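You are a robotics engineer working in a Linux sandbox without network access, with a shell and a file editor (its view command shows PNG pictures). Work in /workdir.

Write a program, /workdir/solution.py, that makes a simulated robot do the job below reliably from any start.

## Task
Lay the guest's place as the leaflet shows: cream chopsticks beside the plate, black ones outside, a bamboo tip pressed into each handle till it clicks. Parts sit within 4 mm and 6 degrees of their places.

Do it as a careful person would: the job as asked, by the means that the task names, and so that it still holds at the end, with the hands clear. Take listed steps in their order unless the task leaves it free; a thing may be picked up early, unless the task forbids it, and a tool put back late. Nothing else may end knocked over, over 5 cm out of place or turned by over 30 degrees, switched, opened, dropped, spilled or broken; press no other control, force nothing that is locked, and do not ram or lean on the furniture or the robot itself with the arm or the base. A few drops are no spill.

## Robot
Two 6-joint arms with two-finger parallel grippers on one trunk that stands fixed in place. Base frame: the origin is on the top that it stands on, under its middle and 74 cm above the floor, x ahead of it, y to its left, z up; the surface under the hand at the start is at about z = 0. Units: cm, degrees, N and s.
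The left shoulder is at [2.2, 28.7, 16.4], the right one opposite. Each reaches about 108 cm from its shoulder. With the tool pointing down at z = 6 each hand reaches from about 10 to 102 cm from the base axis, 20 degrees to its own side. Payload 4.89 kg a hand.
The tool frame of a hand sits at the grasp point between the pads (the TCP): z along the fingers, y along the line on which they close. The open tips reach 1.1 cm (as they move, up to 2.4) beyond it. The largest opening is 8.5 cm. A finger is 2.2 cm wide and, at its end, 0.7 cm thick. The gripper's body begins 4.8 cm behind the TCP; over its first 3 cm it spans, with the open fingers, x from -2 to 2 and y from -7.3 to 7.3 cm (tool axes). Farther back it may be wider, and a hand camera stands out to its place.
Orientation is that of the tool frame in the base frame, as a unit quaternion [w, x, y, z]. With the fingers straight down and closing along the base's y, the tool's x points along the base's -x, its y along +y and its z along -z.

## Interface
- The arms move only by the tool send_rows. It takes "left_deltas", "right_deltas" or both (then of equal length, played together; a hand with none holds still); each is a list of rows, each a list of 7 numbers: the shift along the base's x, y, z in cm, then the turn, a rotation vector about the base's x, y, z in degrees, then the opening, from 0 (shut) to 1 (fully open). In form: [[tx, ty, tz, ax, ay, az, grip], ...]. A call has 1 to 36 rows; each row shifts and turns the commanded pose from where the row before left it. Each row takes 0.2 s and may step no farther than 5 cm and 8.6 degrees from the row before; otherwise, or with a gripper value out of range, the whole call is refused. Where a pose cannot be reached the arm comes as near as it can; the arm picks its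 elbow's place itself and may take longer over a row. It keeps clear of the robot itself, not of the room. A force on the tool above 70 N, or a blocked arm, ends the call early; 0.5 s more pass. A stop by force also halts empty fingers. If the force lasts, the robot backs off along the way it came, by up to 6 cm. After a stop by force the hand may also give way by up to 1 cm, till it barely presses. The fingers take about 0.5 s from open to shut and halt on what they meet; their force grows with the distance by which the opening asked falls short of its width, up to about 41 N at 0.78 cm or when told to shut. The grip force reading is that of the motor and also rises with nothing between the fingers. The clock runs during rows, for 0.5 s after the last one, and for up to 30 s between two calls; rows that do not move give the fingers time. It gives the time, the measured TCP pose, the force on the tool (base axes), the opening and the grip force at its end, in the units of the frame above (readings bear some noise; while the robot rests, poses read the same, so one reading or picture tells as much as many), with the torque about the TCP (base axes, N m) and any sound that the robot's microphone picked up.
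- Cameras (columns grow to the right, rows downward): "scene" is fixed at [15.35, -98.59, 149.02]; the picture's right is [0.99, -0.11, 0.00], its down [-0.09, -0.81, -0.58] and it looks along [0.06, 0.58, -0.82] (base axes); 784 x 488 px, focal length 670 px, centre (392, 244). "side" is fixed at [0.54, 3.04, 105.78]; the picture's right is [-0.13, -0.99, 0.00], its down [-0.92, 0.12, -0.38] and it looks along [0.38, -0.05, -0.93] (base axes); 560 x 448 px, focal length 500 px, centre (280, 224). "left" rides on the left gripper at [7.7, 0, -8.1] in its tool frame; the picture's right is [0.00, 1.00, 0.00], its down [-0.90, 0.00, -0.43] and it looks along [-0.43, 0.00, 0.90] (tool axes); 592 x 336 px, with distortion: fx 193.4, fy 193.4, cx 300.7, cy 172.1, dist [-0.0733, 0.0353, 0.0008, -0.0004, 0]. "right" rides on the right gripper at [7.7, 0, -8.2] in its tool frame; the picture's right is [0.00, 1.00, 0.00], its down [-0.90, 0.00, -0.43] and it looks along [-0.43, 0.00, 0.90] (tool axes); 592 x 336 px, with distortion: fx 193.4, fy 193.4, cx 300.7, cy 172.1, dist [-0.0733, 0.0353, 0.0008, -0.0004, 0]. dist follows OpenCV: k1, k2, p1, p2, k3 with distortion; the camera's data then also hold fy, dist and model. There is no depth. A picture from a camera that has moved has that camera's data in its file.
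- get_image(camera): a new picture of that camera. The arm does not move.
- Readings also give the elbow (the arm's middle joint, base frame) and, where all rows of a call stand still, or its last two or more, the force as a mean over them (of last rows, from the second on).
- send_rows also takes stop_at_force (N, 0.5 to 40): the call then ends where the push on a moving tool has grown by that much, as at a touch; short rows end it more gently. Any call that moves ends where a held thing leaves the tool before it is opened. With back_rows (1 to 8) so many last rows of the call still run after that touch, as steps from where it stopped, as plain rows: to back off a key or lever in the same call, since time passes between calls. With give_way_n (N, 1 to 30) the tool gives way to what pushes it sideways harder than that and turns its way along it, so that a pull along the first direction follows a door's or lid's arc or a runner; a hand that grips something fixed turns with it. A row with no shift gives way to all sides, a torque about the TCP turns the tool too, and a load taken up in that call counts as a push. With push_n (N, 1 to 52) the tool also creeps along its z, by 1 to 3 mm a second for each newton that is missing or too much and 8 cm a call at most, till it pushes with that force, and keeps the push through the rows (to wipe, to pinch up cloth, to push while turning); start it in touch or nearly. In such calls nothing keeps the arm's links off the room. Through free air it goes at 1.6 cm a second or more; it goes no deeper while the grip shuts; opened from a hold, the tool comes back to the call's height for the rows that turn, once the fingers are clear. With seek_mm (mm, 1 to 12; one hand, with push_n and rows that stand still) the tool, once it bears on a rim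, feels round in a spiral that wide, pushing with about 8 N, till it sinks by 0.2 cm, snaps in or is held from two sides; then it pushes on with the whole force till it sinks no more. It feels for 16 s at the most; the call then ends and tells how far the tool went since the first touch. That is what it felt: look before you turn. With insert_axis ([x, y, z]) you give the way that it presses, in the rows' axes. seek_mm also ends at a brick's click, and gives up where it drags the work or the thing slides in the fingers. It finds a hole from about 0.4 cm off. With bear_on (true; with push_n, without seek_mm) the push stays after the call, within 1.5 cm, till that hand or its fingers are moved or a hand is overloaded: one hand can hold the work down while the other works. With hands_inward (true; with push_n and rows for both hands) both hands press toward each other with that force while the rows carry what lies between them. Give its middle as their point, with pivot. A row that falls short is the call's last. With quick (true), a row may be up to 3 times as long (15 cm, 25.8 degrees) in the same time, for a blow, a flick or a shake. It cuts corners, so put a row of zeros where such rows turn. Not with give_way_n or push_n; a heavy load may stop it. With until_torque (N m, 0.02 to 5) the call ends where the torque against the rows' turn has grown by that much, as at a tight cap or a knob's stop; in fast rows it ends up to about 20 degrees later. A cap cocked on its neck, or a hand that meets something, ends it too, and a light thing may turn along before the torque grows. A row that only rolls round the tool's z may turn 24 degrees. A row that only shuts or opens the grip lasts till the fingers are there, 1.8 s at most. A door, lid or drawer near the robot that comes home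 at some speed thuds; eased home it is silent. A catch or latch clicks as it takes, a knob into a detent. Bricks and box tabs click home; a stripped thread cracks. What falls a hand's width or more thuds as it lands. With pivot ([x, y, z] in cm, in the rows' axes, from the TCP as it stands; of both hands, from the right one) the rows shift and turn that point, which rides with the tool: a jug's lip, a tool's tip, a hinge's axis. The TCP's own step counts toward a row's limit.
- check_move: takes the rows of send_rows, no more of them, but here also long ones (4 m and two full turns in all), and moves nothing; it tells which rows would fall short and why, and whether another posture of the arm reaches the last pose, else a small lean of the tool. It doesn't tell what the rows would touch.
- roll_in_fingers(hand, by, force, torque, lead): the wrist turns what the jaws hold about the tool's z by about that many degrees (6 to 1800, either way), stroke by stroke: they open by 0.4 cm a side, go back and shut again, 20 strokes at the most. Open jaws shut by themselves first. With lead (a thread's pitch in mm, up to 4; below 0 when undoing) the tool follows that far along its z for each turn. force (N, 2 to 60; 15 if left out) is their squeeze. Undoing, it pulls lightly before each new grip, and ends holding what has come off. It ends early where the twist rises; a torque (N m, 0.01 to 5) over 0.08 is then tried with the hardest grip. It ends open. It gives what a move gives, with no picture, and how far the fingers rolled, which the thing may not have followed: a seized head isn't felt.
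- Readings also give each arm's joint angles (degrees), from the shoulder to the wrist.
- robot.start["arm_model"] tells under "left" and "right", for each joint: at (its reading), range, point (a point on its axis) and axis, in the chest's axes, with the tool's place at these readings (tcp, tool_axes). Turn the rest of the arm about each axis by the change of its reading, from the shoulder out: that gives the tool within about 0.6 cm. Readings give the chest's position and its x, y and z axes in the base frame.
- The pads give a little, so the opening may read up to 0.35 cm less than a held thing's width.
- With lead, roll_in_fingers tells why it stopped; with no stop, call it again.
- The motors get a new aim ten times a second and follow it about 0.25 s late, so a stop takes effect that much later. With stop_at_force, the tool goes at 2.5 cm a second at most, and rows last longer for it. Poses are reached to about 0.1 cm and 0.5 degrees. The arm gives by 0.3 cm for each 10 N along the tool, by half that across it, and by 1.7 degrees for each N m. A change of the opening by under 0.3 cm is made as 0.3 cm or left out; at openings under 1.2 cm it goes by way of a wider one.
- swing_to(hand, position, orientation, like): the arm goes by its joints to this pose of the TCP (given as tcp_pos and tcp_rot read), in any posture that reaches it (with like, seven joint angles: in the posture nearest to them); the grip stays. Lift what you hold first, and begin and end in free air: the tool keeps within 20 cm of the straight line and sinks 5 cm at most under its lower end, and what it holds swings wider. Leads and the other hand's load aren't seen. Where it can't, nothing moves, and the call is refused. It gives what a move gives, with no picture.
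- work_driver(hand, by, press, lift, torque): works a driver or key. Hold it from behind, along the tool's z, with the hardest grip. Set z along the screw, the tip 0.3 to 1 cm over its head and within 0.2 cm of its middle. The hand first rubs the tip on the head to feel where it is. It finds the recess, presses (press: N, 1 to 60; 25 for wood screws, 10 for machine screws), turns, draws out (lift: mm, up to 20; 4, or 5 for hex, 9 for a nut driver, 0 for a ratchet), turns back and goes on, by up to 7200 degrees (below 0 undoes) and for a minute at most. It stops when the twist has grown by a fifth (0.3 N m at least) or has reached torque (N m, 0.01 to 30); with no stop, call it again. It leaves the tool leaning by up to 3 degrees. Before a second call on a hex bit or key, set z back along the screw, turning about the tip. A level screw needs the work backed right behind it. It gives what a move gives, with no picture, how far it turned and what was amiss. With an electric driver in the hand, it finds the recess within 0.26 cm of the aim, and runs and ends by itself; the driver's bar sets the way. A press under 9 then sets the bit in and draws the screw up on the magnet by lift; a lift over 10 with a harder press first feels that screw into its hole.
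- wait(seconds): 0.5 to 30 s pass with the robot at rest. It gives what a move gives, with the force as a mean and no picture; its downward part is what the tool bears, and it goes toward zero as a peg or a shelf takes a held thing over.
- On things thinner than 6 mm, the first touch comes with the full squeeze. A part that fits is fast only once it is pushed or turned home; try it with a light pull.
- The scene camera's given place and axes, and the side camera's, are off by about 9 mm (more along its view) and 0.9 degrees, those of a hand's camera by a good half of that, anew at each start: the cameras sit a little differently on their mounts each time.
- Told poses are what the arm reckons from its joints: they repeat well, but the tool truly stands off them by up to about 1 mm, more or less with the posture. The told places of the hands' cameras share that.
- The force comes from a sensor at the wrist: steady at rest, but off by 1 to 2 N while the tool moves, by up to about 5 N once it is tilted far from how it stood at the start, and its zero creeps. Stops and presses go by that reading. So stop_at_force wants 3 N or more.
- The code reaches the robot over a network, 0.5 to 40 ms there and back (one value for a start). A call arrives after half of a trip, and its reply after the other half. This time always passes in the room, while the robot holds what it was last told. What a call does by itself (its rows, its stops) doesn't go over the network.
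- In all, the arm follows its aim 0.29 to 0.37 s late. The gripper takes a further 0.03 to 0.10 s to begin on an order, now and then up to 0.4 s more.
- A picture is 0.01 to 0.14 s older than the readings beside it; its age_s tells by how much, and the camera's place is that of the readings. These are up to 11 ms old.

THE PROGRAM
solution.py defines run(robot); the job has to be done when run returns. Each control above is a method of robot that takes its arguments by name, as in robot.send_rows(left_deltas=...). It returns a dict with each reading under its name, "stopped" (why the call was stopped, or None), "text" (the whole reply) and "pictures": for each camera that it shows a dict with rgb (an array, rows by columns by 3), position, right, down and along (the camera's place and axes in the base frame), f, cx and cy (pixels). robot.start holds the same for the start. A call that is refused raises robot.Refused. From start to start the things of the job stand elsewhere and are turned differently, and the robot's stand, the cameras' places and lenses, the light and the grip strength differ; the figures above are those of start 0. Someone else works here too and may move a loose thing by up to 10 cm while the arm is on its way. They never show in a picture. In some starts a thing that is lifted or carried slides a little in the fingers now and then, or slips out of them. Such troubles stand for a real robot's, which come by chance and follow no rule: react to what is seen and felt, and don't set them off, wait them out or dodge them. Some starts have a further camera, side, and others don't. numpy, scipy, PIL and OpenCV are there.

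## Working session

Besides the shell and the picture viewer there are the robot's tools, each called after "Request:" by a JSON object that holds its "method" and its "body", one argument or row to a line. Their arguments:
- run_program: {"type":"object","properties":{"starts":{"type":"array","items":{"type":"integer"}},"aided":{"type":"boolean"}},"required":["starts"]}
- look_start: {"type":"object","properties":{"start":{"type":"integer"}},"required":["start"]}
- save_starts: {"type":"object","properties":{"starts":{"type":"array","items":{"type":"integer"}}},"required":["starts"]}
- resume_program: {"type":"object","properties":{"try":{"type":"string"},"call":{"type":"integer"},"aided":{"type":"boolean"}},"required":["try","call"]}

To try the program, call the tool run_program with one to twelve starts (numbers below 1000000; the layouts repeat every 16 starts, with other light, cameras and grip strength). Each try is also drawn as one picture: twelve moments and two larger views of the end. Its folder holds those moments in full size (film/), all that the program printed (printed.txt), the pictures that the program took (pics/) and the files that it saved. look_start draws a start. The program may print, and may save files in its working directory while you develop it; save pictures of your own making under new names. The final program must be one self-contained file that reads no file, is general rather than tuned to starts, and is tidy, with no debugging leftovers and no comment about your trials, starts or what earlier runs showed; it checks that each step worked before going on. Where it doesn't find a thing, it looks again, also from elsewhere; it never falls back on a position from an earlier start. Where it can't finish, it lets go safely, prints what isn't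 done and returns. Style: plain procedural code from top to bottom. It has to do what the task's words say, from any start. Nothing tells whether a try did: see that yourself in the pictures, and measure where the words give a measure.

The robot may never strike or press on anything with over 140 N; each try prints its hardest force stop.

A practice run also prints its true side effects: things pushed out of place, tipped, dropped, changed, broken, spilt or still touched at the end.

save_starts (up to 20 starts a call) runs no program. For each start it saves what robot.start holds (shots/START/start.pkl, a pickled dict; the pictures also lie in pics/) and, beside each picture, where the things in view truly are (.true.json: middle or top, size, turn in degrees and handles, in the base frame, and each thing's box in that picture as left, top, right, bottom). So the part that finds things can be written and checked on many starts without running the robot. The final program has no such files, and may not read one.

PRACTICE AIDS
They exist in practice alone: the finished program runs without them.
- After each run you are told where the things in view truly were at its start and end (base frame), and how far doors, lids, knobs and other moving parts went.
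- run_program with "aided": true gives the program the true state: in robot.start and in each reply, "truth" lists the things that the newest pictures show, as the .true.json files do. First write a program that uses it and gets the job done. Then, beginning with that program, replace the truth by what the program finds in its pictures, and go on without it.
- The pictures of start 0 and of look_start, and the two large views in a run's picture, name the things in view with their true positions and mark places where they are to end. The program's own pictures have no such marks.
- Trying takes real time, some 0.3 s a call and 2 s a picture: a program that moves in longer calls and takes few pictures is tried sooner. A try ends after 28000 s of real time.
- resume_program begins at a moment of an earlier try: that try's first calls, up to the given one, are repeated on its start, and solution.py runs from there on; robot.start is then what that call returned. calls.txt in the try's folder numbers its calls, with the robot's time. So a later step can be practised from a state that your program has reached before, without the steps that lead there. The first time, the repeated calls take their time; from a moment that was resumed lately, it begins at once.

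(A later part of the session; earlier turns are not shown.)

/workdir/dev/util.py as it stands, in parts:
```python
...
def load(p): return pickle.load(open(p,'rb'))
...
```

```bash
cd /workdir/dev; ls; cat p1_base.py
```

```text
ba.py
dbg.py
dv.py
e1.py
e10.py
e11.py
e12.py
e13.py
e2.py
e3.py
e4.py
e5.py
e6.py
e7.py
e8.py
e9.py
e_common.py
kin.py
lib0.py
p1_base.py
p2_board.py
p3_things.py
t1.py
t2.py
t3.py
t4.py
t5.py
t6.py
util.py
vs.py
x_board0.py
"""Lay a guest's place: chopstick rest, handles, bamboo tips, cup and plate, in the leaflet's order.

A hand pose is [x, y, z, yaw, tilt, lean] (cm, degrees). At zero angles the fingers point down, close
along y, and the camera sits behind them, looking towards +x. Tilt turns the hand about the line on
which it closes (its top goes forward), lean turns it sideways.
The place of a thing is [x, y, z, yaw, slope]. Board points are (u, v, height), as the guest sees them.
"""
from types import SimpleNamespace

import cv2
import numpy as np
from scipy import ndimage
from scipy.optimize import least_squares
from scipy.spatial.transform import Rotation

HANDS = ("left", "right")
SIDE = {"left": 1, "right": -1}
UP = np.array([0.0, 0.0, 1.0])
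CAMERA = np.array([7.7, 0.0, -8.15])
STRAIGHT_DOWN = 25.5
JAWS = 8.5
FINGER_REACH = 2.43
FINGER_HALF = 1.1

BOARD_TOP = 1.0
BOARD_HALF = (17.0, 14.0)
BORDER_HALF = (16.36, 13.385)
PLATE_SPOT, PLATE_RING = (-7.76, -4.79), 7.3
CUP_SPOT, CUP_RING = (-7.76, 8.18), 3.01
REST_SPOT, FRAME_HALF, FRAME_TOP = (8.2, 5.47), (6.415, 1.337), 0.285
LANES = (3.7, 6.3, 10.1, 12.7)
DASH_V, BUTT_V = -10.77, -10.5


class Trouble(Exception):
    """A step did not work and cannot be put right."""


# ---------------------------------------------------------------- geometry

def wrap(angle, period=360.0):
    return (angle + period / 2) % period - period / 2


def heading(yaw, slope=0.0):
    yaw, slope = np.radians([yaw, slope])
    return np.array([np.cos(yaw) * np.cos(slope), np.sin(yaw) * np.cos(slope), np.sin(slope)])


def bearing(vector):
    return np.degrees(np.arctan2(vector[1], vector[0]))


def thing_axes(place):
    """Columns: along the thing, to its left, up."""
    along, left = heading(place[3], place[4]), heading(place[3] + 90)
    return np.column_stack([along, left, np.cross(along, left)])


def to_base(place, points):
    return np.asarray(points, float) @ thing_axes(place).T + place[:3]


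def to_thing(place, points):
    return (np.asarray(points, float) - place[:3]) @ thing_axes(place)


def tool_axes(pose):
    return Rotation.from_euler("ZYX", pose[3:], degrees=True).as_matrix() * [-1, 1, -1]


def pose_of(position, axes):
    return np.r_[position, Rotation.from_matrix(axes * [-1, 1, -1]).as_euler("ZYX", degrees=True)]


def carried(pose, start, end):
    """The hand pose that brings a thing, held at that pose, from one place to another."""
    return pose_of(to_base(end, to_thing(start, pose[:3])), thing_axes(end) @ thing_axes(start).T @ tool_axes(pose))


def riding(place, start, end):
    """Where a held thing is once the hand has gone from one pose to another."""
    turn = tool_axes(end) @ tool_axes(start).T
    along = turn @ thing_axes(place)[:, 0]
    return np.r_[end[:3] + turn @ (place[:3] - start[:3]), bearing(along), np.degrees(np.arcsin(along[2]))]


def moved(pose, shift):
    return np.r_[pose[:3] + shift, pose[3:]]


def pinch_pose(point, below, yaw, tilt):
    """The pose that has the point between the pads, with the fingers' lowest corner that far below it."""
    pose = np.r_[point, yaw, tilt, 0.0]
    depth = FINGER_REACH - (below - FINGER_HALF * abs(np.sin(np.radians(tilt)))) / np.cos(np.radians(tilt))
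    return moved(pose, -depth * tool_axes(pose)[:, 2])


def camera_pose(point, yaw, tilt=STRAIGHT_DOWN):
    """The pose that has the hand's camera at the point."""
    pose = np.r_[point, yaw, tilt, 0.0]
    return moved(pose, -tool_axes(pose) @ CAMERA)


# ---------------------------------------------------------------- motion

def reading(job, hand, name):
    return np.array(job.reply[f"{hand}_{name}"], float)


def measured_pose(job, hand):
    w, x, y, z = reading(job, hand, "tcp_rot")
    return unwound(hand, pose_of(reading(job, hand, "tcp_pos"), Rotation.from_quat([x, y, z, w]).as_matrix()))


def arm_heading(hand, pose):
    """The direction in which the arm stretches from its base for this pose."""
    wrist = pose[:3] - 24.2 * tool_axes(pose)[:, 2] - [6.0, 42.0 * SIDE[hand], 0.0]
    return bearing(wrist) + SIDE[hand] * np.degrees(np.arcsin(min(1.0, 13.4 / np.hypot(*wrist[:2]))))


def unwound(hand, pose):
    """The same pose, with the yaw that the last joint reaches without passing its stop."""
    middle = arm_heading(hand, pose)
    return np.r_[pose[:3], middle + wrap(pose[3] - middle), pose[4:]]


def rows_through(start, poses, grip, step, turn):
    rows = []
    for pose in poses:
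        change = pose - start
        count = max(1, int(np.ceil(max(np.linalg.norm(change[:3]) / step, np.linalg.norm(change[3:]) / turn))))
        for k in range(count):
            before, after = (tool_axes(start + change * j / count) for j in (k, k + 1))
            rows.append([*change[:3] / count, *Rotation.from_matrix(after @ before.T).as_rotvec(degrees=True), grip])
        start = pose
    return [[float(value) for value in row] for row in rows]


def send(job, hand, rows, **options):
    job.reply = job.robot.send_rows(**{f"{hand}_deltas": rows}, **options)
    return job.reply["stopped"]


def go(job, hand, *poses, step=4.0, turn=7.0, **options):
    """Moves through the poses. True if the hand got there, False if it was stopped or fell short."""
    poses = [unwound(hand, np.asarray(pose, float)) for pose in poses]
    rows = rows_through(job.aim[hand], poses, job.grip[hand], step, turn)
    stopped = any(send(job, hand, rows[k:k + 36], **options) for k in range(0, len(rows), 36))
    actual = measured_pose(job, hand)
    arrived = not stopped and np.linalg.norm(actual[:3] - poses[-1][:3]) < 0.7
    job.aim[hand] = poses[-1] if arrived else actual
    return arrived


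def shift(job, hand, by, **options):
    return go(job, hand, moved(job.aim[hand], np.asarray(by, float)), **options)


def lower(job, hand, depth, force=3.0):
    """Feels down by that much at the most. True at a touch."""
    return not shift(job, hand, -depth * UP, step=0.1, stop_at_force=force)


def set_jaws(job, hand, width):
    job.grip[hand] = width / JAWS
    send(job, hand, [[0.0] * 6 + [job.grip[hand]]])
    return float(reading(job, hand, "width"))


def reachable(job, hand, *poses):
    rows = rows_through(job.aim[hand], [unwound(hand, pose) for pose in poses], job.grip[hand], 100.0, 45.0)
    return "every row is in reach" in job.robot.check_move(**{f"{hand}_deltas": rows})["text"]


# ---------------------------------------------------------------- cameras

def look(job, hand):
    picture = job.robot.get_image(camera=hand)["pictures"][hand]
    axes = Rotation.from_matrix([picture["right"], picture["down"], picture["along"]]).as_matrix()
    told = SimpleNamespace(hand=hand, rgb=picture["rgb"].astype(np.float32), told_at=np.array(picture["position"]),
                           told_axes=axes, focal=np.array([picture["f"], picture.get("fy", picture["f"])]),
                           centre=np.array([picture["cx"], picture["cy"]]), dist=picture.get("dist", np.zeros(5)),
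                           jaws=float(reading(job, hand, "width")))
    return mounted(told, job.mount[hand])


def mounted(view, mount):
    """The view, corrected for how the camera sits on its mount (shift and turn in its own axes)."""
    view.at = view.told_at + mount[:3] @ view.told_axes
    view.axes = Rotation.from_rotvec(mount[3:], degrees=True).as_matrix() @ view.told_axes
    return view


def project(view, points):
    local = (points - view.at) @ view.axes.T
    depth = np.maximum(local[..., 2], 0.1)
    x, y = np.clip(local[..., 0] / depth, -2.2, 2.2), np.clip(local[..., 1] / depth, -2.2, 2.2)
    k1, k2, p1, p2, k3 = view.dist
    r2 = x * x + y * y
    radial = 1 + r2 * (k1 + r2 * (k2 + r2 * k3))
    bent = [x * radial + 2 * p1 * x * y + p2 * (r2 + 2 * x * x), y * radial + p1 * (r2 + 2 * y * y) + 2 * p2 * x * y]
    return np.stack(bent, -1) * view.focal + view.centre


def sample(image, pixels):
    flat = pixels.reshape(len(pixels), -1, 2).astype(np.float32)
    values = cv2.remap(image, flat, None, cv2.INTER_LINEAR, borderMode=cv2.BORDER_REPLICATE)
    return values.reshape(pixels.shape[:-1] + image.shape[2:])
```

```bash
cd /workdir/dev; cat p2_board.py p3_things.py
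```

```text
def in_sight(view, points):
    """Which points fall in the part of the picture that the gripper leaves free."""
    column, row = np.moveaxis(project(view, points), -1, 0)
    local = (points - view.at) @ view.axes.T
    inside = (local[..., 2] > 4) & (np.abs(column - 296) < 288) & (np.abs(row - 168) < 160)
    aside = np.abs(column - view.centre[0])
    gap = 7.6 * view.jaws
    fingers = (row > 192) & (aside > gap) & (aside < gap + 45 + 1.9 * np.maximum(row - 225, 0))
    return inside & ~fingers & (row < 300)


def profiles(view, image, points, tangents, steps):
    """Samples the image across lines. Gives the samples, the lines' pixels and their normals in the picture."""
    pixels = project(view, points)
    along = project(view, points + 0.05 * tangents) - pixels
    along /= np.linalg.norm(along, axis=1, keepdims=True) + 1e-9
    normals = along[:, ::-1] * [-1, 1]
    across = pixels[:, None] + steps[:, None] * normals[:, None]
    return np.mean([sample(image, across + k * along[:, None]) for k in (-1.5, -0.5, 0.5, 1.5)], 0), pixels, normals


def peaks(response, steps, reach):
    """Where each row of the response peaks within the reach, and how high; zero if it only rises to an end."""
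    near = np.abs(steps) <= reach + 0.25
    response, steps = response[:, near], steps[near]
    best = response[:, 1:-1].argmax(1) + 1
    before, top, after = (response[np.arange(len(best)), best + k] for k in (-1, 0, 1))
    between = np.clip(0.5 * (before - after) / np.minimum(before - 2 * top + after, -1e-9), -1, 1)
    return steps[best] + between * (steps[1] - steps[0]), np.where((top >= before) & (top >= after), top, 0.0)


# ---------------------------------------------------------------- the board

def gold_lines(covered):
    """Points on the board's gold lines, with the lines' directions."""
    lines = [([u, DASH_V, 0], [1, 0, 0]) for u in LANES if "handle" not in covered]
    for kind, (u, v), radius in (("plate", PLATE_SPOT, PLATE_RING), ("cup", CUP_SPOT, CUP_RING)):
        if kind not in covered:
            lines += [(heading(angle) * radius + [u, v, 0], heading(angle + 90)) for angle in np.arange(0, 360, 45 / radius)]
    boxes = [((0, 0), BORDER_HALF, 0.0)] + ([] if "rest" in covered else [(REST_SPOT, FRAME_HALF, FRAME_TOP)])
    for (u, v), (a, b), z in boxes:
        for side in (-1, 1):
            lines += [([u + t, v + side * b, z], [1, 0, 0]) for t in np.arange(0.7 - a, a - 0.6, 0.6)]
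            lines += [([u + side * a, v + t, z], [0, 1, 0]) for t in np.arange(0.7 - b, b - 0.6, 0.6)]
    return np.array(lines, float).transpose(1, 0, 2)


def trace_lines(view, board, lines, reach):
    """The line points that show in the view, with the pixels where they do and their normals."""
    steps = np.arange(-reach - 8, reach + 8.01, 0.25)
    points = to_base(board, lines[0])
    gold, pixels, normals = profiles(view, view.rgb[..., 1] - view.rgb[..., 2], points, lines[1] @ thing_axes(board).T, steps)
    offsets, strength = peaks(-ndimage.gaussian_filter1d(gold, 6.0, axis=1, order=2) * 36, steps, reach)
    seen = in_sight(view, points)
    seen &= strength > max(1.5, 0.3 * np.percentile(strength[seen], 75) if seen.any() else 0)
    return lines[0][seen], (pixels + offsets[:, None] * normals)[seen], normals[seen]


def fit_board(views, board, mount, covered=(), calibrate=False, reaches=(6, 3, 1.5)):
    """Fits the board's place, and if asked the camera's mount, to the gold lines. Also gives how many points agree."""
    lines = gold_lines(covered)
    free = [0, 1, 3, 5, 6, 7, 8, 9, 10] if calibrate else [0, 1, 3]
    state = np.r_[board, mount]

    def misfit(change):
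        trial = state.copy()
        trial[free] += change
        errors = [np.sum((project(mounted(view, trial[5:]), to_base(trial[:5], points)) - pixels) * normals, 1)
                  for view, (points, pixels, normals) in zip(views, traces)]
        return np.concatenate(errors + [0.3 * change])

    for reach in reaches:
        traces = [trace_lines(mounted(view, state[5:]), state[:5], lines, reach) for view in views]
        fit = least_squares(misfit, np.zeros(len(free)), loss="cauchy", f_scale=reach / 5, diff_step=None)
        state[free] += fit.x
    for view in views:
        mounted(view, state[5:])
    return state[:5], state[5:], int(np.sum(np.abs(fit.fun[:-len(free)]) < 0.5))


# ---------------------------------------------------------------- the things

def outline(kind):
    """Points on a thing's edges as seen from above, with the edges' directions, about its middle."""
    along, across, edges = [1, 0, 0], [0, 1, 0], []
    if kind in ("plate", "cup"):
        radii, height = ((6.87,), 1.2) if kind == "plate" else ((2.8, 2.46), 2.6)
        edges = [(heading(angle) * radius + height * UP, heading(angle + 90)) for radius in radii for angle in range(0, 360, 8)]
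    for side in (-1, 1):
        if kind == "rest":
            edges += [([side * x, y, 0.9], across) for x in (1.11, 2.69, 3.71, 5.29, 5.94) for y in (-0.6, 0.0, 0.6)]
            edges += [([end * x, side * 1.07, z], along) for end in (-1, 1)
                      for x, z in ((0.3, 0.9), (0.8, 0.9), (1.9, 0.1), (3.0, 0.9), (3.4, 0.9), (4.5, 0.1), (5.6, 0.9))]
        elif kind == "tip":
            edges += [([x, side * np.interp(x, (-3.2, -3.1, 4.3), (0.215, 0.29, 0.16)), 0], along) for x in np.arange(-3.85, 4.0, 0.42)]
            edges += [([side * 4.32, y, 0], across) for y in (-0.02, 0.0, 0.02)]
        elif kind in ("cream", "black"):
            edges += [([x, side * 0.45, 0.45], along) for x in np.arange(-7.8, 8.0, 0.65)]
            edges += [([x, side * y, 0.45], across) for x in (-8.25, 6.85, 8.25) for y in (0.06, 0.18)]
    return np.array(edges, float).transpose(1, 0, 2)


def displaced(place, change):
    """The place, shifted along its own axes and turned by (along, left, up, yaw, slope)."""
    return np.r_[to_base(place, change[:3]), place[3:] + change[3:]]


def fit_thing(view, kind, place, slack=(0.4, 0.3, 3.0), free=(0, 1, 3)):
    """Fits a thing's place to its edges, within the slack (along, across, yaw). Also gives the share that agree."""
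    points, tangents = outline(kind)
    seen = in_sight(view, to_base(place, points))
    if seen.sum() < 12:
        return place, 0.0
    points, tangents = points[seen], tangents[seen]
    steps = np.arange(-24, 24.01, 0.25)
    colours, pixels, normals = profiles(view, view.rgb, to_base(place, points), tangents @ thing_axes(place).T, steps)
    contrast = np.linalg.norm(ndimage.gaussian_filter1d(colours, 3.0, axis=1, order=1), axis=2) * 4

    def offsets(change):
        return np.sum((project(view, to_base(displaced(place, change), points)) - pixels) * normals, 1)

    rates = np.array([offsets(0.01 * np.eye(5)[k]) * 100 for k in (0, 1, 3)])
    trials = np.stack(np.meshgrid(*(np.linspace(-s, s, 2 * int(s / d) + 1) for s, d in zip(slack, (0.05, 0.05, 0.5)))), -1).reshape(-1, 3)
    index = np.clip(np.round((trials @ rates - steps[0]) * 4).astype(int), 0, len(steps) - 1)
    change = np.zeros(5)
    change[[0, 1, 3]] = trials[np.log1p(contrast / 4)[np.arange(len(points)), index].sum(1).argmax()]
    free = list(free)
    for reach in (2.0, 1.25):
        expected, near = offsets(change), np.arange(-reach - 0.25, reach + 0.26, 0.25)
        found, strength = peaks(np.array([np.interp(e + near, steps, row) for e, row in zip(expected, contrast)]), near, reach)
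        weight = np.sqrt(np.clip((strength - 1.5) / 6, 0, 1))

        def misfit(step):
            return np.r_[weight * (offsets(change + step @ np.eye(5)[free]) - expected - found), 0.1 * step]

        change[free] += least_squares(misfit, np.zeros(len(free)), loss="cauchy", f_scale=0.4).x
    return displaced(place, change), float(np.mean((weight > 0) & (np.abs(offsets(change) - expected - found) < 0.8)))
```

```bash
cd /workdir/dev; cat dbg.py e_common.py e11.py e12.py e13.py; cat dv.py
```

```text
# ======== debugging wrappers (development only)
import pickle, sys
_look, _send = look, send
_N = [0]
def look(job, hand, *a, **k):
    v = _look(job, hand, *a, **k)
    f = sys._getframe(1); names = []
    while f and len(names) < 3:
        if not f.f_code.co_name.startswith(('<', '_')) and f.f_code.co_name != 'run': names.append(f.f_code.co_name)
        f = f.f_back
    d = dict(vars(v)); d = {a: b for a, b in d.items() if a in ('hand', 'told_at', 'told_axes', 'focal', 'centre', 'dist', 'jaws', 'at', 'axes')}
    d['rgb'] = v.rgb.astype(np.uint8); d['truth'] = job.reply.get('truth'); d['aim'] = job.aim[hand]; d['by'] = names
    d['board'] = dict(getattr(job, 'board', {})); d['mount'] = dict(job.mount); d['t'] = job.reply.get('t')
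    pickle.dump(d, open(f'v{_N[0]:03d}.pkl', 'wb')); print(f'  [v{_N[0]:03d} {hand} {" ".join(names)}]'); _N[0] += 1
    return v
def send(job, hand, rows, **o):
    s = _send(job, hand, rows, **o)
    extra = [l for l in job.reply['text'].split('\n') if not l.startswith(('t:', 'left_', 'right_', 'chest', 'left joints', 'right joints', 'truth'))]
    if extra: print('  >>', job.reply['t'], hand, ' | '.join(extra).replace("the force on the tool changed by as much as was asked; the commanded pose now lies on the row's line, as far along as the tool got", 'touch')[:420])
    return s
def show(job, hand, tag=''):
    r = job.reply
    print(tag, hand, 't', r['t'], np.round(measured_pose(job, hand), 2), 'F', r[hand + '_ft_force'], 'T', r[hand + '_torque'], 'w', r[hand + '_width'], r[hand + '_gripper_force'])
np.set_printoptions(precision=2, suppress=True, linewidth=170)

def new_job(robot):
    job = SimpleNamespace(robot=robot, reply=robot.start, aim={}, grip={}, mount={}, board={})
    for h in HANDS:
        job.aim[h] = measured_pose(job, h); job.grip[h] = float(reading(job, h, 'width')) / JAWS
        job.grip[h] = min(1, job.grip[h]) if job.grip[h] > 0.12 else 0.0
    job.mount = {'right': np.array([-0.135, -0.199, 0.11, 0.136, 0.102, -0.222]), 'left': np.array([-0.233, 0.136, -0.04, 0.537, -0.316, -0.257])}
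    job.board = {'right': np.array([30.253, 3.545, 1, -86.072, 0]), 'left': np.array([30.25, 3.427, 1, -85.825, 0])}
    return job
def truth(job, name):
    return [t for t in job.robot.get_image(camera='side')['truth'] if name in t['name']]
def brief(ts):
    return [(t['name'][:6], t['centre'], t['yaw'], t['tilt'], t['foot_top_z']) for t in ts]
SL = 4.1
def see_board(job, h, v):
    b, m, n = fit_board([v], job.board[h], job.mount[h], covered=('rest', 'handle'), reaches=(8, 4, 2, 1.5)); job.board[h] = b
    print('board', h, b, n); return b
def lane(b, k, v=-2.27): return np.r_[to_base(b, [LANES[k], v, 0.45 + 8.25 * 0.0715]), b[3] + 90, SL]
def run(robot):
    job = new_job(robot)
    job.board = {'right': np.array([29.92, 3.34, 1, -86.26, 0]), 'left': np.array([29.92, 3.22, 1, -86.0, 0])}
    T, H = 'right', 'left'
    shift(job, T, [0, 0, 4])
    for k, c in enumerate(([41.1, -21.3, 2.0], [41.4, -26.3, 2.0])):
        set_jaws(job, T, 2.4); set_jaws(job, H, 1.8)
        tip = np.r_[c, 2.5, 0]
        g = pinch_pose(to_base(tip, [0.35, 0, 0]), 1.05, 3, 20)
        go(job, T, moved(g, [0, 0, 4])); tip, s = fit_thing(look(job, T), 'tip', tip); print('tip', tip, s)
        g = pinch_pose(to_base(tip, [0.35, 0, 0]), 1.05, tip[3], 20)
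        go(job, T, g, step=1); print(fit_thing(look(job, T), 'tip', tip))
        set_jaws(job, T, 0); show(job, T, 'grip'); g = measured_pose(job, T)
        shift(job, T, [0, 0, 4], step=1); held = riding(tip, g, measured_pose(job, T)); print(held, fit_thing(look(job, T), 'tip', held, (0.3, 0.1, 0), (0, 1)))
        hd = lane(job.board[H], k, -1.7)
        hp = pinch_pose(to_base(hd, [-2.5, 0, 0]), 0.65, hd[3], -8)
        go(job, H, moved(hp, [0, 0, 5])); v = look(job, H); see_board(job, H, v); hd, s = fit_thing(v, 'cream', hd); print('handle', hd, s, to_thing(job.board[H], hd[:3]))
        hp = pinch_pose(to_base(hd, [-2.5, 0, 0]), 0.65, hd[3], -8)
        go(job, H, hp, step=1); show(job, H, 'pre')
        set_jaws(job, H, 0); show(job, H, 'grip')
        hd = lane(job.board[T], k, -1.7)
        tp = carried(g, tip, displaced(hd, np.array([8.25 + 4.33, 0, 0, 0, 0])))
        axis = heading(hd[3], SL)
        go(job, T, moved(tp, 1.2 * axis + 4 * UP)); go(job, T, moved(tp, 1.2 * axis), step=1); v = look(job, T); see_board(job, T, v)
        hd, s = fit_thing(v, 'cream', hd); print('handle', hd, s, to_thing(job.board[T], hd[:3]))
        held = riding(tip, g, measured_pose(job, T)); now, s = fit_thing(v, 'tip', held, (0.3, 0.1, 0), (0, 1)); print('held', held, now, s)
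        tp = carried(measured_pose(job, T), now, displaced(hd, np.array([8.25 + 4.33, 0, 0, 0, 0]))); axis = heading(hd[3], SL)
        go(job, T, moved(tp, 0.3 * axis)); look(job, T); look(job, H)
        job.reply = robot.wait(seconds=0.5); show(job, T, 'zero'); show(job, H, 'zero'); h0 = measured_pose(job, H)
        if k == 1:
            for f in (6, 20, 30):
                print(shift(job, T, -2.0 * axis, step=0.1, stop_at_force=f)); show(job, T, 'push'); show(job, H, 'hold'); print(round((measured_pose(job, T)[:3] - tp[:3]) @ -axis, 2))
                if 'click' in job.reply['text']: break
        else:
          for j in range(26):
            shift(job, T, -0.12 * axis); heard = 'click' in job.reply['text']; job.reply = robot.wait(seconds=0.5)
            f = reading(job, T, 'ft_force'); fh = reading(job, H, 'ft_force')
            print(j, round((measured_pose(job, T)[:3] - tp[:3]) @ -axis, 2), round((measured_pose(job, H)[:3] - h0[:3]) @ -axis, 2), f, fh, reading(job, T, 'width'), reading(job, T, 'torque'))
            if f @ axis > 28: break
        look(job, T)
        for j in range(10):
            shift(job, T, 0.15 * axis); job.reply = robot.wait(seconds=0.5)
            f = reading(job, T, 'ft_force'); print('back', round((measured_pose(job, T)[:3] - tp[:3]) @ -axis, 2), f)
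            if f @ axis < -3: break
        set_jaws(job, T, 1.6); look(job, T); shift(job, T, [0, 0, 5], step=1); set_jaws(job, H, 1.8); shift(job, H, [0, 0, 5], step=1); look(job, T)
        print(brief(truth(job, 'tip'))[k], brief(truth(job, 'cream')), brief(truth(job, 'board')))
def rim_pose(centre, out, elev, side=1, depth=1.5):
    """out: bearing from the plate's middle to the hand"""
    rim = centre + 6.9 * heading(out) + 1.0 * UP
    pose = np.r_[rim - depth * heading(out, 29), out + 90 * side, 0, side * (90 - elev)]
    if tool_axes(pose)[:, 2] @ heading(out) > 0: pose[5] *= -1
    return moved(pose, -2.4 * tool_axes(pose)[:, 2])
def run(robot):
    job = new_job(robot); h = 'left'
    b = np.array([29.85, 3.25, 1, -85.97, 0])
    go(job, 'right', moved(job.aim['right'], [0, 0, 8]), [30, -62, 30, 0, 0, 0]); shift(job, h, [0, 0, 8]); set_jaws(job, h, 8.5)
    cup = np.array([30.4, 31.9, 3.1, 0, 0])
    go(job, h, camera_pose(cup[:3] + [2, 0, 20], -45)); cup, s = fit_thing(look(job, h), 'cup', cup, (0.4, 0.4, 0), (0, 1)); print(cup, s)
    for yaw, tilt in ((0, 0), (-45, 0), (-45, 15)):
        g = np.r_[cup[:3] + [0, 0, 1.2], yaw, tilt, 0]
        if reachable(job, h, moved(g, 6 * UP), g): break
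    print(g); go(job, h, moved(g, 6 * UP)); look(job, h); go(job, h, g, step=1); show(job, h, 'pre'); set_jaws(job, h, 0); show(job, h, 'grip'); look(job, h)
    shift(job, h, 6 * UP, step=1); look(job, h); print(brief(truth(job, 'cup')))
    p = np.r_[to_base(b, [*CUP_SPOT, 2.6 + 1.2]), 0, g[4], 0]
    go(job, h, moved(p, 6 * UP), moved(p, 0.6 * UP), step=2); look(job, h); lower(job, h, 1.2); show(job, h, 'down'); print(p)
    set_jaws(job, h, 8.5); shift(job, h, 9 * UP, step=2); look(job, h); print(brief(truth(job, 'cup')))
    plate = np.array([43, 39, 1.7, 0, 0])
    go(job, h, camera_pose(plate[:3] + [1, 0, 22], 0)); plate, s = fit_thing(look(job, h), 'plate', plate, (0.4, 0.4, 0), (0, 1)); print(plate, s)
    set_jaws(job, h, 1.8)
    for out in range(-180, 180, 30):
        for side in (1, -1):
            g = rim_pose(plate[:3], out, 36, side); p = rim_pose(to_base(b, [*PLATE_SPOT, 1.2]), out, 36, side)
            print(out, side, reachable(job, h, moved(g, 10 * UP), g), reachable(job, h, moved(p, 10 * UP), p), end=' | ')
        print()
def rim_pose(centre, out, elev, side=1, depth=1.5):
    """out: bearing from the plate's middle to the hand"""
    rim = centre + 6.9 * heading(out) + 1.0 * UP
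    pose = np.r_[rim - depth * heading(out, elev), out + 90 * side, 0, side * (90 - elev)]
    if tool_axes(pose)[:, 2] @ heading(out) > 0: pose[5] *= -1
    return moved(pose, -2.4 * tool_axes(pose)[:, 2])
def run(robot):
    job = new_job(robot); h = 'left'
    b = np.array([29.85, 3.25, 1, -85.97, 0])
    plate = np.array([43.06, 39.03, 1.7, 0, 0])
    side = 1; E = 36
    g = rim_pose(plate[:3], -95, E, side); z = tool_axes(g)[:, 2]; print(g)
    go(job, h, moved(g, -3 * z + 8 * UP), moved(g, -3 * z)); show(job, h, 'near'); look(job, h)
    go(job, h, g, step=0.25, stop_at_force=5); show(job, h, 'pre'); look(job, h)
    set_jaws(job, h, 0); show(job, h, 'grip'); look(job, h); print(brief(truth(job, 'plate')))
    shift(job, h, 2 * UP, step=0.3); show(job, h, 'up');  print(brief(truth(job, 'plate')))
    shift(job, h, 7 * UP, step=1); look(job, h); print(brief(truth(job, 'plate')))
    p = rim_pose(to_base(b, [*PLATE_SPOT, 1.2]), 60, E, side); print(p, unwound(h, p), unwound(h, g))
    go(job, h, moved(g, [-8, -8, 18]), step=2, turn=5); go(job, h, moved(p, 18 * UP), step=2, turn=5); go(job, h, moved(p, 2 * UP), step=1.5); look(job, h); print(brief(truth(job, 'plate'))); show(job, h, 'over')
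    lower(job, h, 2.4); show(job, h, 'down'); print(brief(truth(job, 'plate')))
    set_jaws(job, h, 1.8); show(job, h, 'open'); print(brief(truth(job, 'plate'))); look(job, h)
    shift(job, h, -3 * tool_axes(p)[:, 2], step=0.5); show(job, h, 'out'); shift(job, h, 10 * UP)
    print(brief(truth(job, 'plate')), to_base(b, [*PLATE_SPOT, 1.2]))
    set_jaws(job, h, 8.5); go(job, h, camera_pose(to_base(b, [-7.76, 0, 25]), 0)); look(job, h)
import pickle, glob, sys, os, time
import numpy as np, cv2
from types import SimpleNamespace
_src=''.join(open(f).read() for f in sorted(glob.glob('/workdir/dev/p[0-9]_*.py')))
exec(compile(_src,'sol','exec'),globals())
np.set_printoptions(precision=2, suppress=True, linewidth=170)
def rdir(r): return glob.glob(f'/workdir/runs/{int(r):03d}_*')[0]
def V(r,i):
    d=pickle.load(open(f'{rdir(r)}/v{i:03d}.pkl','rb')); v=SimpleNamespace(**d); v.rgb=v.rgb.astype(np.float32); v.mounts=d['mount']; v.mount=d['mount'][v.hand]; v.tag=f'{r}/{i}'
    return mounted(v,v.mount)
def nviews(r): return len(glob.glob(rdir(r)+'/v*.pkl'))
def save(n,im): cv2.imwrite(f'/workdir/view/{n}.png',np.ascontiguousarray(np.clip(im,0,255).astype(np.uint8)[...,::-1]) if im.ndim==3 else np.clip(im,0,255).astype(np.uint8))
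def draw(v,P=None,scale=2,crop=None,px=None,text=None,gain=1):
    im=cv2.resize(np.clip(v.rgb*gain,0,255).astype(np.uint8),None,fx=scale,fy=scale,interpolation=cv2.INTER_CUBIC)
    for Q,c in ((None if P is None else project(v,np.asarray(P,float)),(0,255,255)),(px,(255,0,255))):
        if Q is not None:
            for p in Q.reshape(-1,2): cv2.circle(im,tuple(int(round(((a+.5)*scale-.5)*8)) for a in p),8,c,-1,cv2.LINE_AA,3)
    if crop: im=im[int(crop[1]*scale):int((crop[1]+crop[3])*scale),int(crop[0]*scale):int((crop[0]+crop[2])*scale)]
    im=np.ascontiguousarray(im[::-1,::-1]); cv2.putText(im,text or v.tag,(4,14),0,0.5,(0,255,255),1)
    return im
def grid(n,ims,cols):
    h=max(i.shape[0] for i in ims); w=max(i.shape[1] for i in ims)
    ims=[np.pad(i if i.ndim==3 else np.dstack([i]*3),((0,h-i.shape[0]),(0,w-i.shape[1]),(0,0))) for i in ims]
    while len(ims)%cols: ims.append(ims[0]*0)
    save(n,np.vstack([np.hstack(ims[i:i+cols]) for i in range(0,len(ims),cols)]))
def ortho(v,place,hx,hy,res,z=0):
    x,y=np.meshgrid(np.arange(-hx*res,hx*res+1)/res,np.arange(hy*res,-hy*res-1,-1)/res)
    P=to_base(np.asarray(place,float),np.stack([x,y,0*x+z],-1))
    px=project(v,P).astype(np.float32)
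    return cv2.remap(v.rgb,px,None,cv2.INTER_CUBIC)
def ruled(im,hx,hy,res,gain=1.2):
    im=np.clip(im*gain,0,255).astype(np.uint8)
    for k in np.arange(-int(hx*2),int(hx*2)+1)/2:
        x=int(round((k+hx)*res)); cv2.line(im,(x,0),(x,10 if k%1 else 18),(0,255,255),1)
        if k%1==0: cv2.putText(im,str(int(k)),(x+2,28),0,0.4,(0,255,255),1)
    for k in np.arange(-int(hy*2),int(hy*2)+1)/2:
        y=int(round((hy-k)*res)); cv2.line(im,(0,y),(10 if k%1 else 18,y),(0,255,255),1)
    return im
def old(r,n,mount=None):
    d=pickle.load(open(f'{rdir(r)}/{n}.pkl','rb'))
    v=SimpleNamespace(rgb=d['rgb'].astype(np.float32),told_at=np.array(d['position']),told_axes=Rotation.from_matrix([d['right'],d['down'],d['along']]).as_matrix(),focal=np.array([d['f'],d['fy']]),centre=np.array([d['cx'],d['cy']]),dist=d['dist'],jaws=8.5,tag=n)
    return mounted(v,np.array(mount))
MR=[-0.135, -0.199, 0.11, 0.136, 0.102, -0.222]; ML=[-0.233, 0.136, -0.04, 0.537, -0.316, -0.257]
def kind_of(name):
    for k,n in (('cream','cream'),('black','black'),('tip','bamboo'),('rest','k rest'),('plate','plate'),('cup','cup'),('board','board')):
        if n in name: return k
def tplace(t):
    k=kind_of(t['name']); c=list(t['centre'])
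    if k in ('cream','black','tip'): return np.array(c+[t['yaw']+90,90-t['tilt']],float)
    if k=='board': c[2]=1.0
    return np.array(c+[t['yaw'],0],float)
def truths(v,k): return [tplace(t) for t in v.truth if kind_of(t['name'])==k]
```

View /workdir/start0/pics/000_side.png

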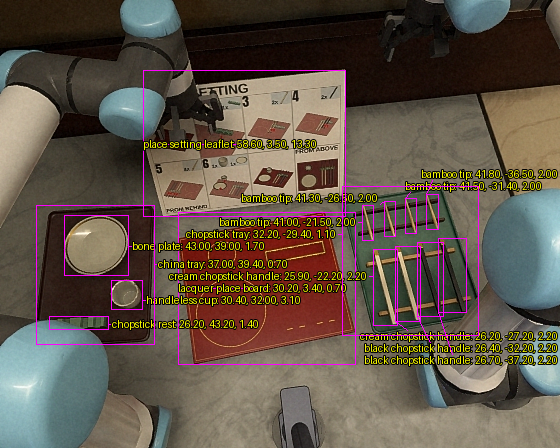

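View /workdir/start0/pics/000_scene.png

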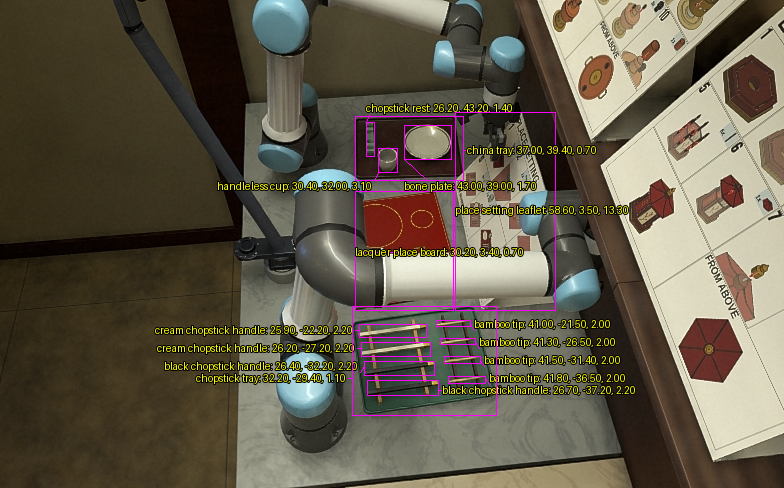

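```bash
cd /workdir; cat dev/kin.py dev/t6.py dev/vs.py; ls shots/0 shots/0/pics; cat shots/0/pics/*scene.true.json | python3 -c "
import json,sys
d=json.load(sys.stdin)
for t in (d if isinstance(d,list) else d.get('things',d)): print(t)
"
```

```text
import numpy as np
from scipy.spatial.transform import Rotation as Rot
DOWN = np.array([[-1., 0, 0], [0, 1, 0], [0, 0, -1]])
def rz(a): c,s=np.cos(np.radians(a)),np.sin(np.radians(a)); return np.array([[c,-s,0],[s,c,0],[0,0,1]])
def ry(a): c,s=np.cos(np.radians(a)),np.sin(np.radians(a)); return np.array([[c,0,s],[0,1,0],[-s,0,c]])
def rx(a): c,s=np.cos(np.radians(a)),np.sin(np.radians(a)); return np.array([[1,0,0],[0,c,-s],[0,s,c]])
def ori(yaw,tilt=0,lean=0): return rz(yaw)@ry(tilt)@rx(lean)@DOWN
def ik(h,p,R,flip=1):
    """mirror the left arm onto the right one; returns joints & capsules"""
    M=np.diag([1,-1,1]) if h=='left' else np.eye(3)
    p=M@np.array(p,float); X,Z=M@R[:,0],M@R[:,2]; Y=M@R[:,1]
    b=np.array([6,-42,16.4]); w3=p-24.2*Z; d=w3-b; r=np.hypot(d[0],d[1])
    if r<13.4: return None
    q1=np.arctan2(d[1],d[0])-np.arcsin(13.4/r)
    e=np.array([np.cos(q1),np.sin(q1),0]); n=np.array([-e[1],e[0],0]); k=np.array([0,0,1.])
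    a=np.cross(Z,n); a=flip*a/np.linalg.norm(a)
    w2=w3-10*a; w1=w2-12.7*n
    u,v=(w1-b)@e,(w1-b)[2]; L=np.hypot(u,v)
    c=(L*L-42.5**2-39.2**2)/(2*42.5*39.2)
    if abs(c)>1: return None
    q3=np.arccos(c); q2=np.arctan2(u,v)-np.arctan2(39.2*np.sin(q3),42.5+39.2*np.cos(q3))
    sh=b+13.8*n; el=sh+42.5*(np.sin(q2)*e+np.cos(q2)*k); ef=el-13.1*n
    pitch=np.degrees(np.arctan2(a@e,a[2]))
    q4=(np.degrees(q2+q3)+90-pitch+66)%360-66
    q5=flip*np.degrees(np.arccos(np.clip(Z@n,-1,1)))
    q6=np.degrees(np.arctan2(np.cross(-a,X)@Z,-a@X))
    cam=p+7.7*X-8.1*Z
    caps={'base':(b-16.4*k,b+2*k,6.3),'sh':(b+3.8*n,b+15.8*n,6),'ua':(sh,el,5),'el':(ef+2*n,ef+14*n,5.5),'fa':(ef,w1,3.8),
      'w1':(w1-2*n,w1+12*n,4),'w2':(w2-a,w3+a,4),'w3':(w3-2*Z,w3+8*Z,4),'gr':(w3+8*Z,p-8.5*Z,4),
      'fi':(p-6*Z-4*Y,p-6*Z+4*Y,2.5),'tip':(p-5*Z,p+1*Z,1.6),'cam':(cam-1.5*Z-1*Y,cam-1.5*Z+1*Y,2.5)}
    caps={k_:(M@a_,M@b_,r_) for k_,(a_,b_,r_) in caps.items()}
    return np.array([np.degrees(q1),np.degrees(q2),np.degrees(q3),q4,q5,q6]),caps
T=np.linspace(0,1,15)[:,None]
def dist(c1,c2):
    P=c1[0]+T*(c1[1]-c1[0]); d=c2[1]-c2[0]; t=np.clip((P-c2[0])@d/(d@d),0,1)
    return np.linalg.norm(P-c2[0]-t[:,None]*d,axis=1).min()-c1[2]-c2[2]
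def selfgap(c):
    return min((dist(c[a],c[b]),a,b) for a in ('w1','w2','w3','gr','fi','tip','cam') for b in ('base','sh','ua','fa') if (a,b) not in (('w1','fa'),('w2','fa')))
def gap(c,d): return min((dist(c[a],d[b]),a,b) for a in c for b in d)
if __name__=='__main__':
    np.set_printoptions(precision=1,suppress=True)
    print(ik('left',[54.28,14.41,26.26],ori(0))[0],[15.8, 7.6, 94.3, 101.9, 90.0, 15.9])
    print(ik('right',[37.99,-32.78,7.73],ori(90,-45))[0],[-37.9, -6.8, 143.6, 104.6, 56.1, -137.9])
    print(ik('left',[26.95, 42.94, 6.41],ori(180,-10))[0],[-34.5, -30.4, 153.4, 114.8, 95.5, 145.9])
    import re
    for l in open('../runs/006_start12/printed.txt').readlines()[1:]:
        x,y,h,yaw,tilt=l.split()[:5]
        if h=='left' and float(x)>23:
            r=ik(h,[float(x),float(y),3.5],ori(float(yaw),float(tilt)))
            print(x,y,yaw,tilt,re.findall(r'row \d: .*? cm',l), r and (r[0][2].round(),selfgap(r[1])))
from dv import *
import kin
def caps(h,p):
    r=kin.ik(h,p[:3],tool_axes(p))
    if r is None or r[0][2]>158: return None
    return r[1]
pole=(np.array([2,0,10.]),np.array([-10,0,70.]),4.0); clamp=(np.array([2,0,6.]),np.array([8,0,6.]),4.5)
def room(c): return min(min(kin.dist(c[k],pole),kin.dist(c[k],clamp)) for k in c if k not in ('base','sh'))
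for cx,cy in ((30,0),(31,9),(37,3)):
  print(cx,cy)
  for phi in range(-180,180,20):
    b=np.array([cx,cy,1,phi-90,0.]); row=[]
    for T,H in (('right','left'),('left','right')):
        for flip,tilt in ((0,-8),(0,-20),(180,22)):
            worst=99
            for u in (3.7,12.7):
                hd=np.r_[to_base(b,[u,-2.25,1.04]),phi,4.1]
                hp=pinch_pose(to_base(hd,[-2.5,0,0]),0.65,phi+flip,tilt); tp=pinch_pose(to_base(hd,[11.3,0,0]),1.05,phi,16)
                a,c=caps(T,tp),caps(H,hp)
                worst=min(worst,-9 if a is None or c is None else min(kin.gap(a,c)[0],kin.selfgap(a)[0]+2,kin.selfgap(c)[0]+2,room(a),room(c)))
            row.append(worst)
    print(phi,np.round(row,1))
import sys,glob
from util import *
run=glob.glob(f'/workdir/runs/{int(sys.argv[1]):03d}_*')[0].split('/')[-1]
ids=[int(a) for a in sys.argv[2].split(',')] if ',' in sys.argv[2] or '-' not in sys.argv[2] else range(int(sys.argv[2].split('-')[0]),int(sys.argv[2].split('-')[1])+1)
cols=int(sys.argv[3]) if len(sys.argv)>3 else 3
scale=float(sys.argv[4]) if len(sys.argv)>4 else 1.0
sheet(run,[f'v{i:03d}' for i in ids],sys.argv[5] if len(sys.argv)>5 else 'a',cols,scale)
shots/0:
pics
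start.pkl

shots/0/pics:
000_left.json
000_left.png
000_left.true.json
000_right.json
000_right.png
000_right.true.json
000_scene.json
000_scene.png
000_scene.true.json
000_side.json
000_side.png
000_side.true.json
{'name': 'lacquer place board', 'centre': [30.2, 3.4, 0.7], 'size': [34.0, 28.0, 1.4], 'yaw': -86.0, 'tilt': 0, 'foot_top_z': [0.0, 1.4], 'box': [355, 191, 453, 310]}
{'name': 'chopstick rest', 'centre': [26.2, 43.2, 1.4], 'size': [12.4, 2.2, 1.8], 'yaw': -93.0, 'tilt': 0, 'foot_top_z': [0.5, 2.3], 'box': [366, 122, 374, 156]}
{'name': 'bone plate', 'centre': [43.0, 39.0, 1.7], 'size': [14.0, 14.0, 2.4], 'yaw': -93.0, 'tilt': 0, 'foot_top_z': [0.5, 2.9], 'box': [404, 125, 451, 159]}
{'name': 'handleless cup', 'centre': [30.4, 32.0, 3.1], 'size': [5.6, 5.5, 5.2], 'yaw': -93.0, 'tilt': 0, 'foot_top_z': [0.5, 5.7], 'box': [378, 148, 397, 172]}
{'name': 'cream chopstick handle', 'centre': [25.9, -22.2, 2.2], 'size': [0.9, 0.9, 16.5], 'yaw': -87.0, 'tilt': 90, 'foot_top_z': [1.7, 2.6], 'box': [359, 324, 426, 337]}
{'name': 'cream chopstick handle', 'centre': [26.2, -27.2, 2.2], 'size': [0.9, 0.9, 16.5], 'yaw': -87.0, 'tilt': 90, 'foot_top_z': [1.7, 2.6], 'box': [361, 342, 430, 356]}
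{'name': 'black chopstick handle', 'centre': [26.4, -32.2, 2.2], 'size': [0.9, 0.9, 16.5], 'yaw': -87.0, 'tilt': 90, 'foot_top_z': [1.7, 2.6], 'box': [364, 361, 434, 375]}
{'name': 'black chopstick handle', 'centre': [26.7, -37.2, 2.2], 'size': [0.9, 0.9, 16.5], 'yaw': -87.0, 'tilt': 90, 'foot_top_z': [1.7, 2.6], 'box': [367, 380, 438, 395]}
{'name': 'bamboo tip', 'centre': [41.0, -21.5, 2.0], 'size': [0.7, 0.7, 8.7], 'yaw': -87.0, 'tilt': 90, 'foot_top_z': [1.6, 2.4], 'box': [436, 320, 470, 326]}
{'name': 'bamboo tip', 'centre': [41.3, -26.5, 2.0], 'size': [0.7, 0.7, 8.7], 'yaw': -87.0, 'tilt': 90, 'foot_top_z': [1.6, 2.4], 'box': [440, 338, 475, 344]}
{'name': 'bamboo tip', 'centre': [41.5, -31.4, 2.0], 'size': [0.7, 0.7, 8.7], 'yaw': -87.0, 'tilt': 90, 'foot_top_z': [1.6, 2.4], 'box': [444, 356, 480, 363]}
{'name': 'bamboo tip', 'centre': [41.8, -36.5, 2.0], 'size': [0.7, 0.7, 8.7], 'yaw': -87.0, 'tilt': 90, 'foot_top_z': [1.6, 2.4], 'box': [448, 376, 485, 383]}
{'name': 'place setting leaflet', 'centre': [58.6, 3.5, 13.3], 'size': [42.0, 19.3, 26.5], 'yaw': -90.0, 'tilt': 0, 'foot_top_z': [0.0, 26.5], 'box': [455, 112, 555, 310]}
{'name': 'china tray', 'centre': [37.0, 39.4, 0.7], 'size': [24.0, 31.0, 1.3], 'yaw': -93.0, 'tilt': 0, 'foot_top_z': [0.0, 1.3], 'box': [355, 116, 463, 180]}
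{'name': 'chopstick tray', 'centre': [32.2, -29.4, 1.1], 'size': [24.0, 31.0, 2.3], 'yaw': -87.0, 'tilt': 0, 'foot_top_z': [0.0, 2.3], 'box': [352, 306, 496, 415]}
```

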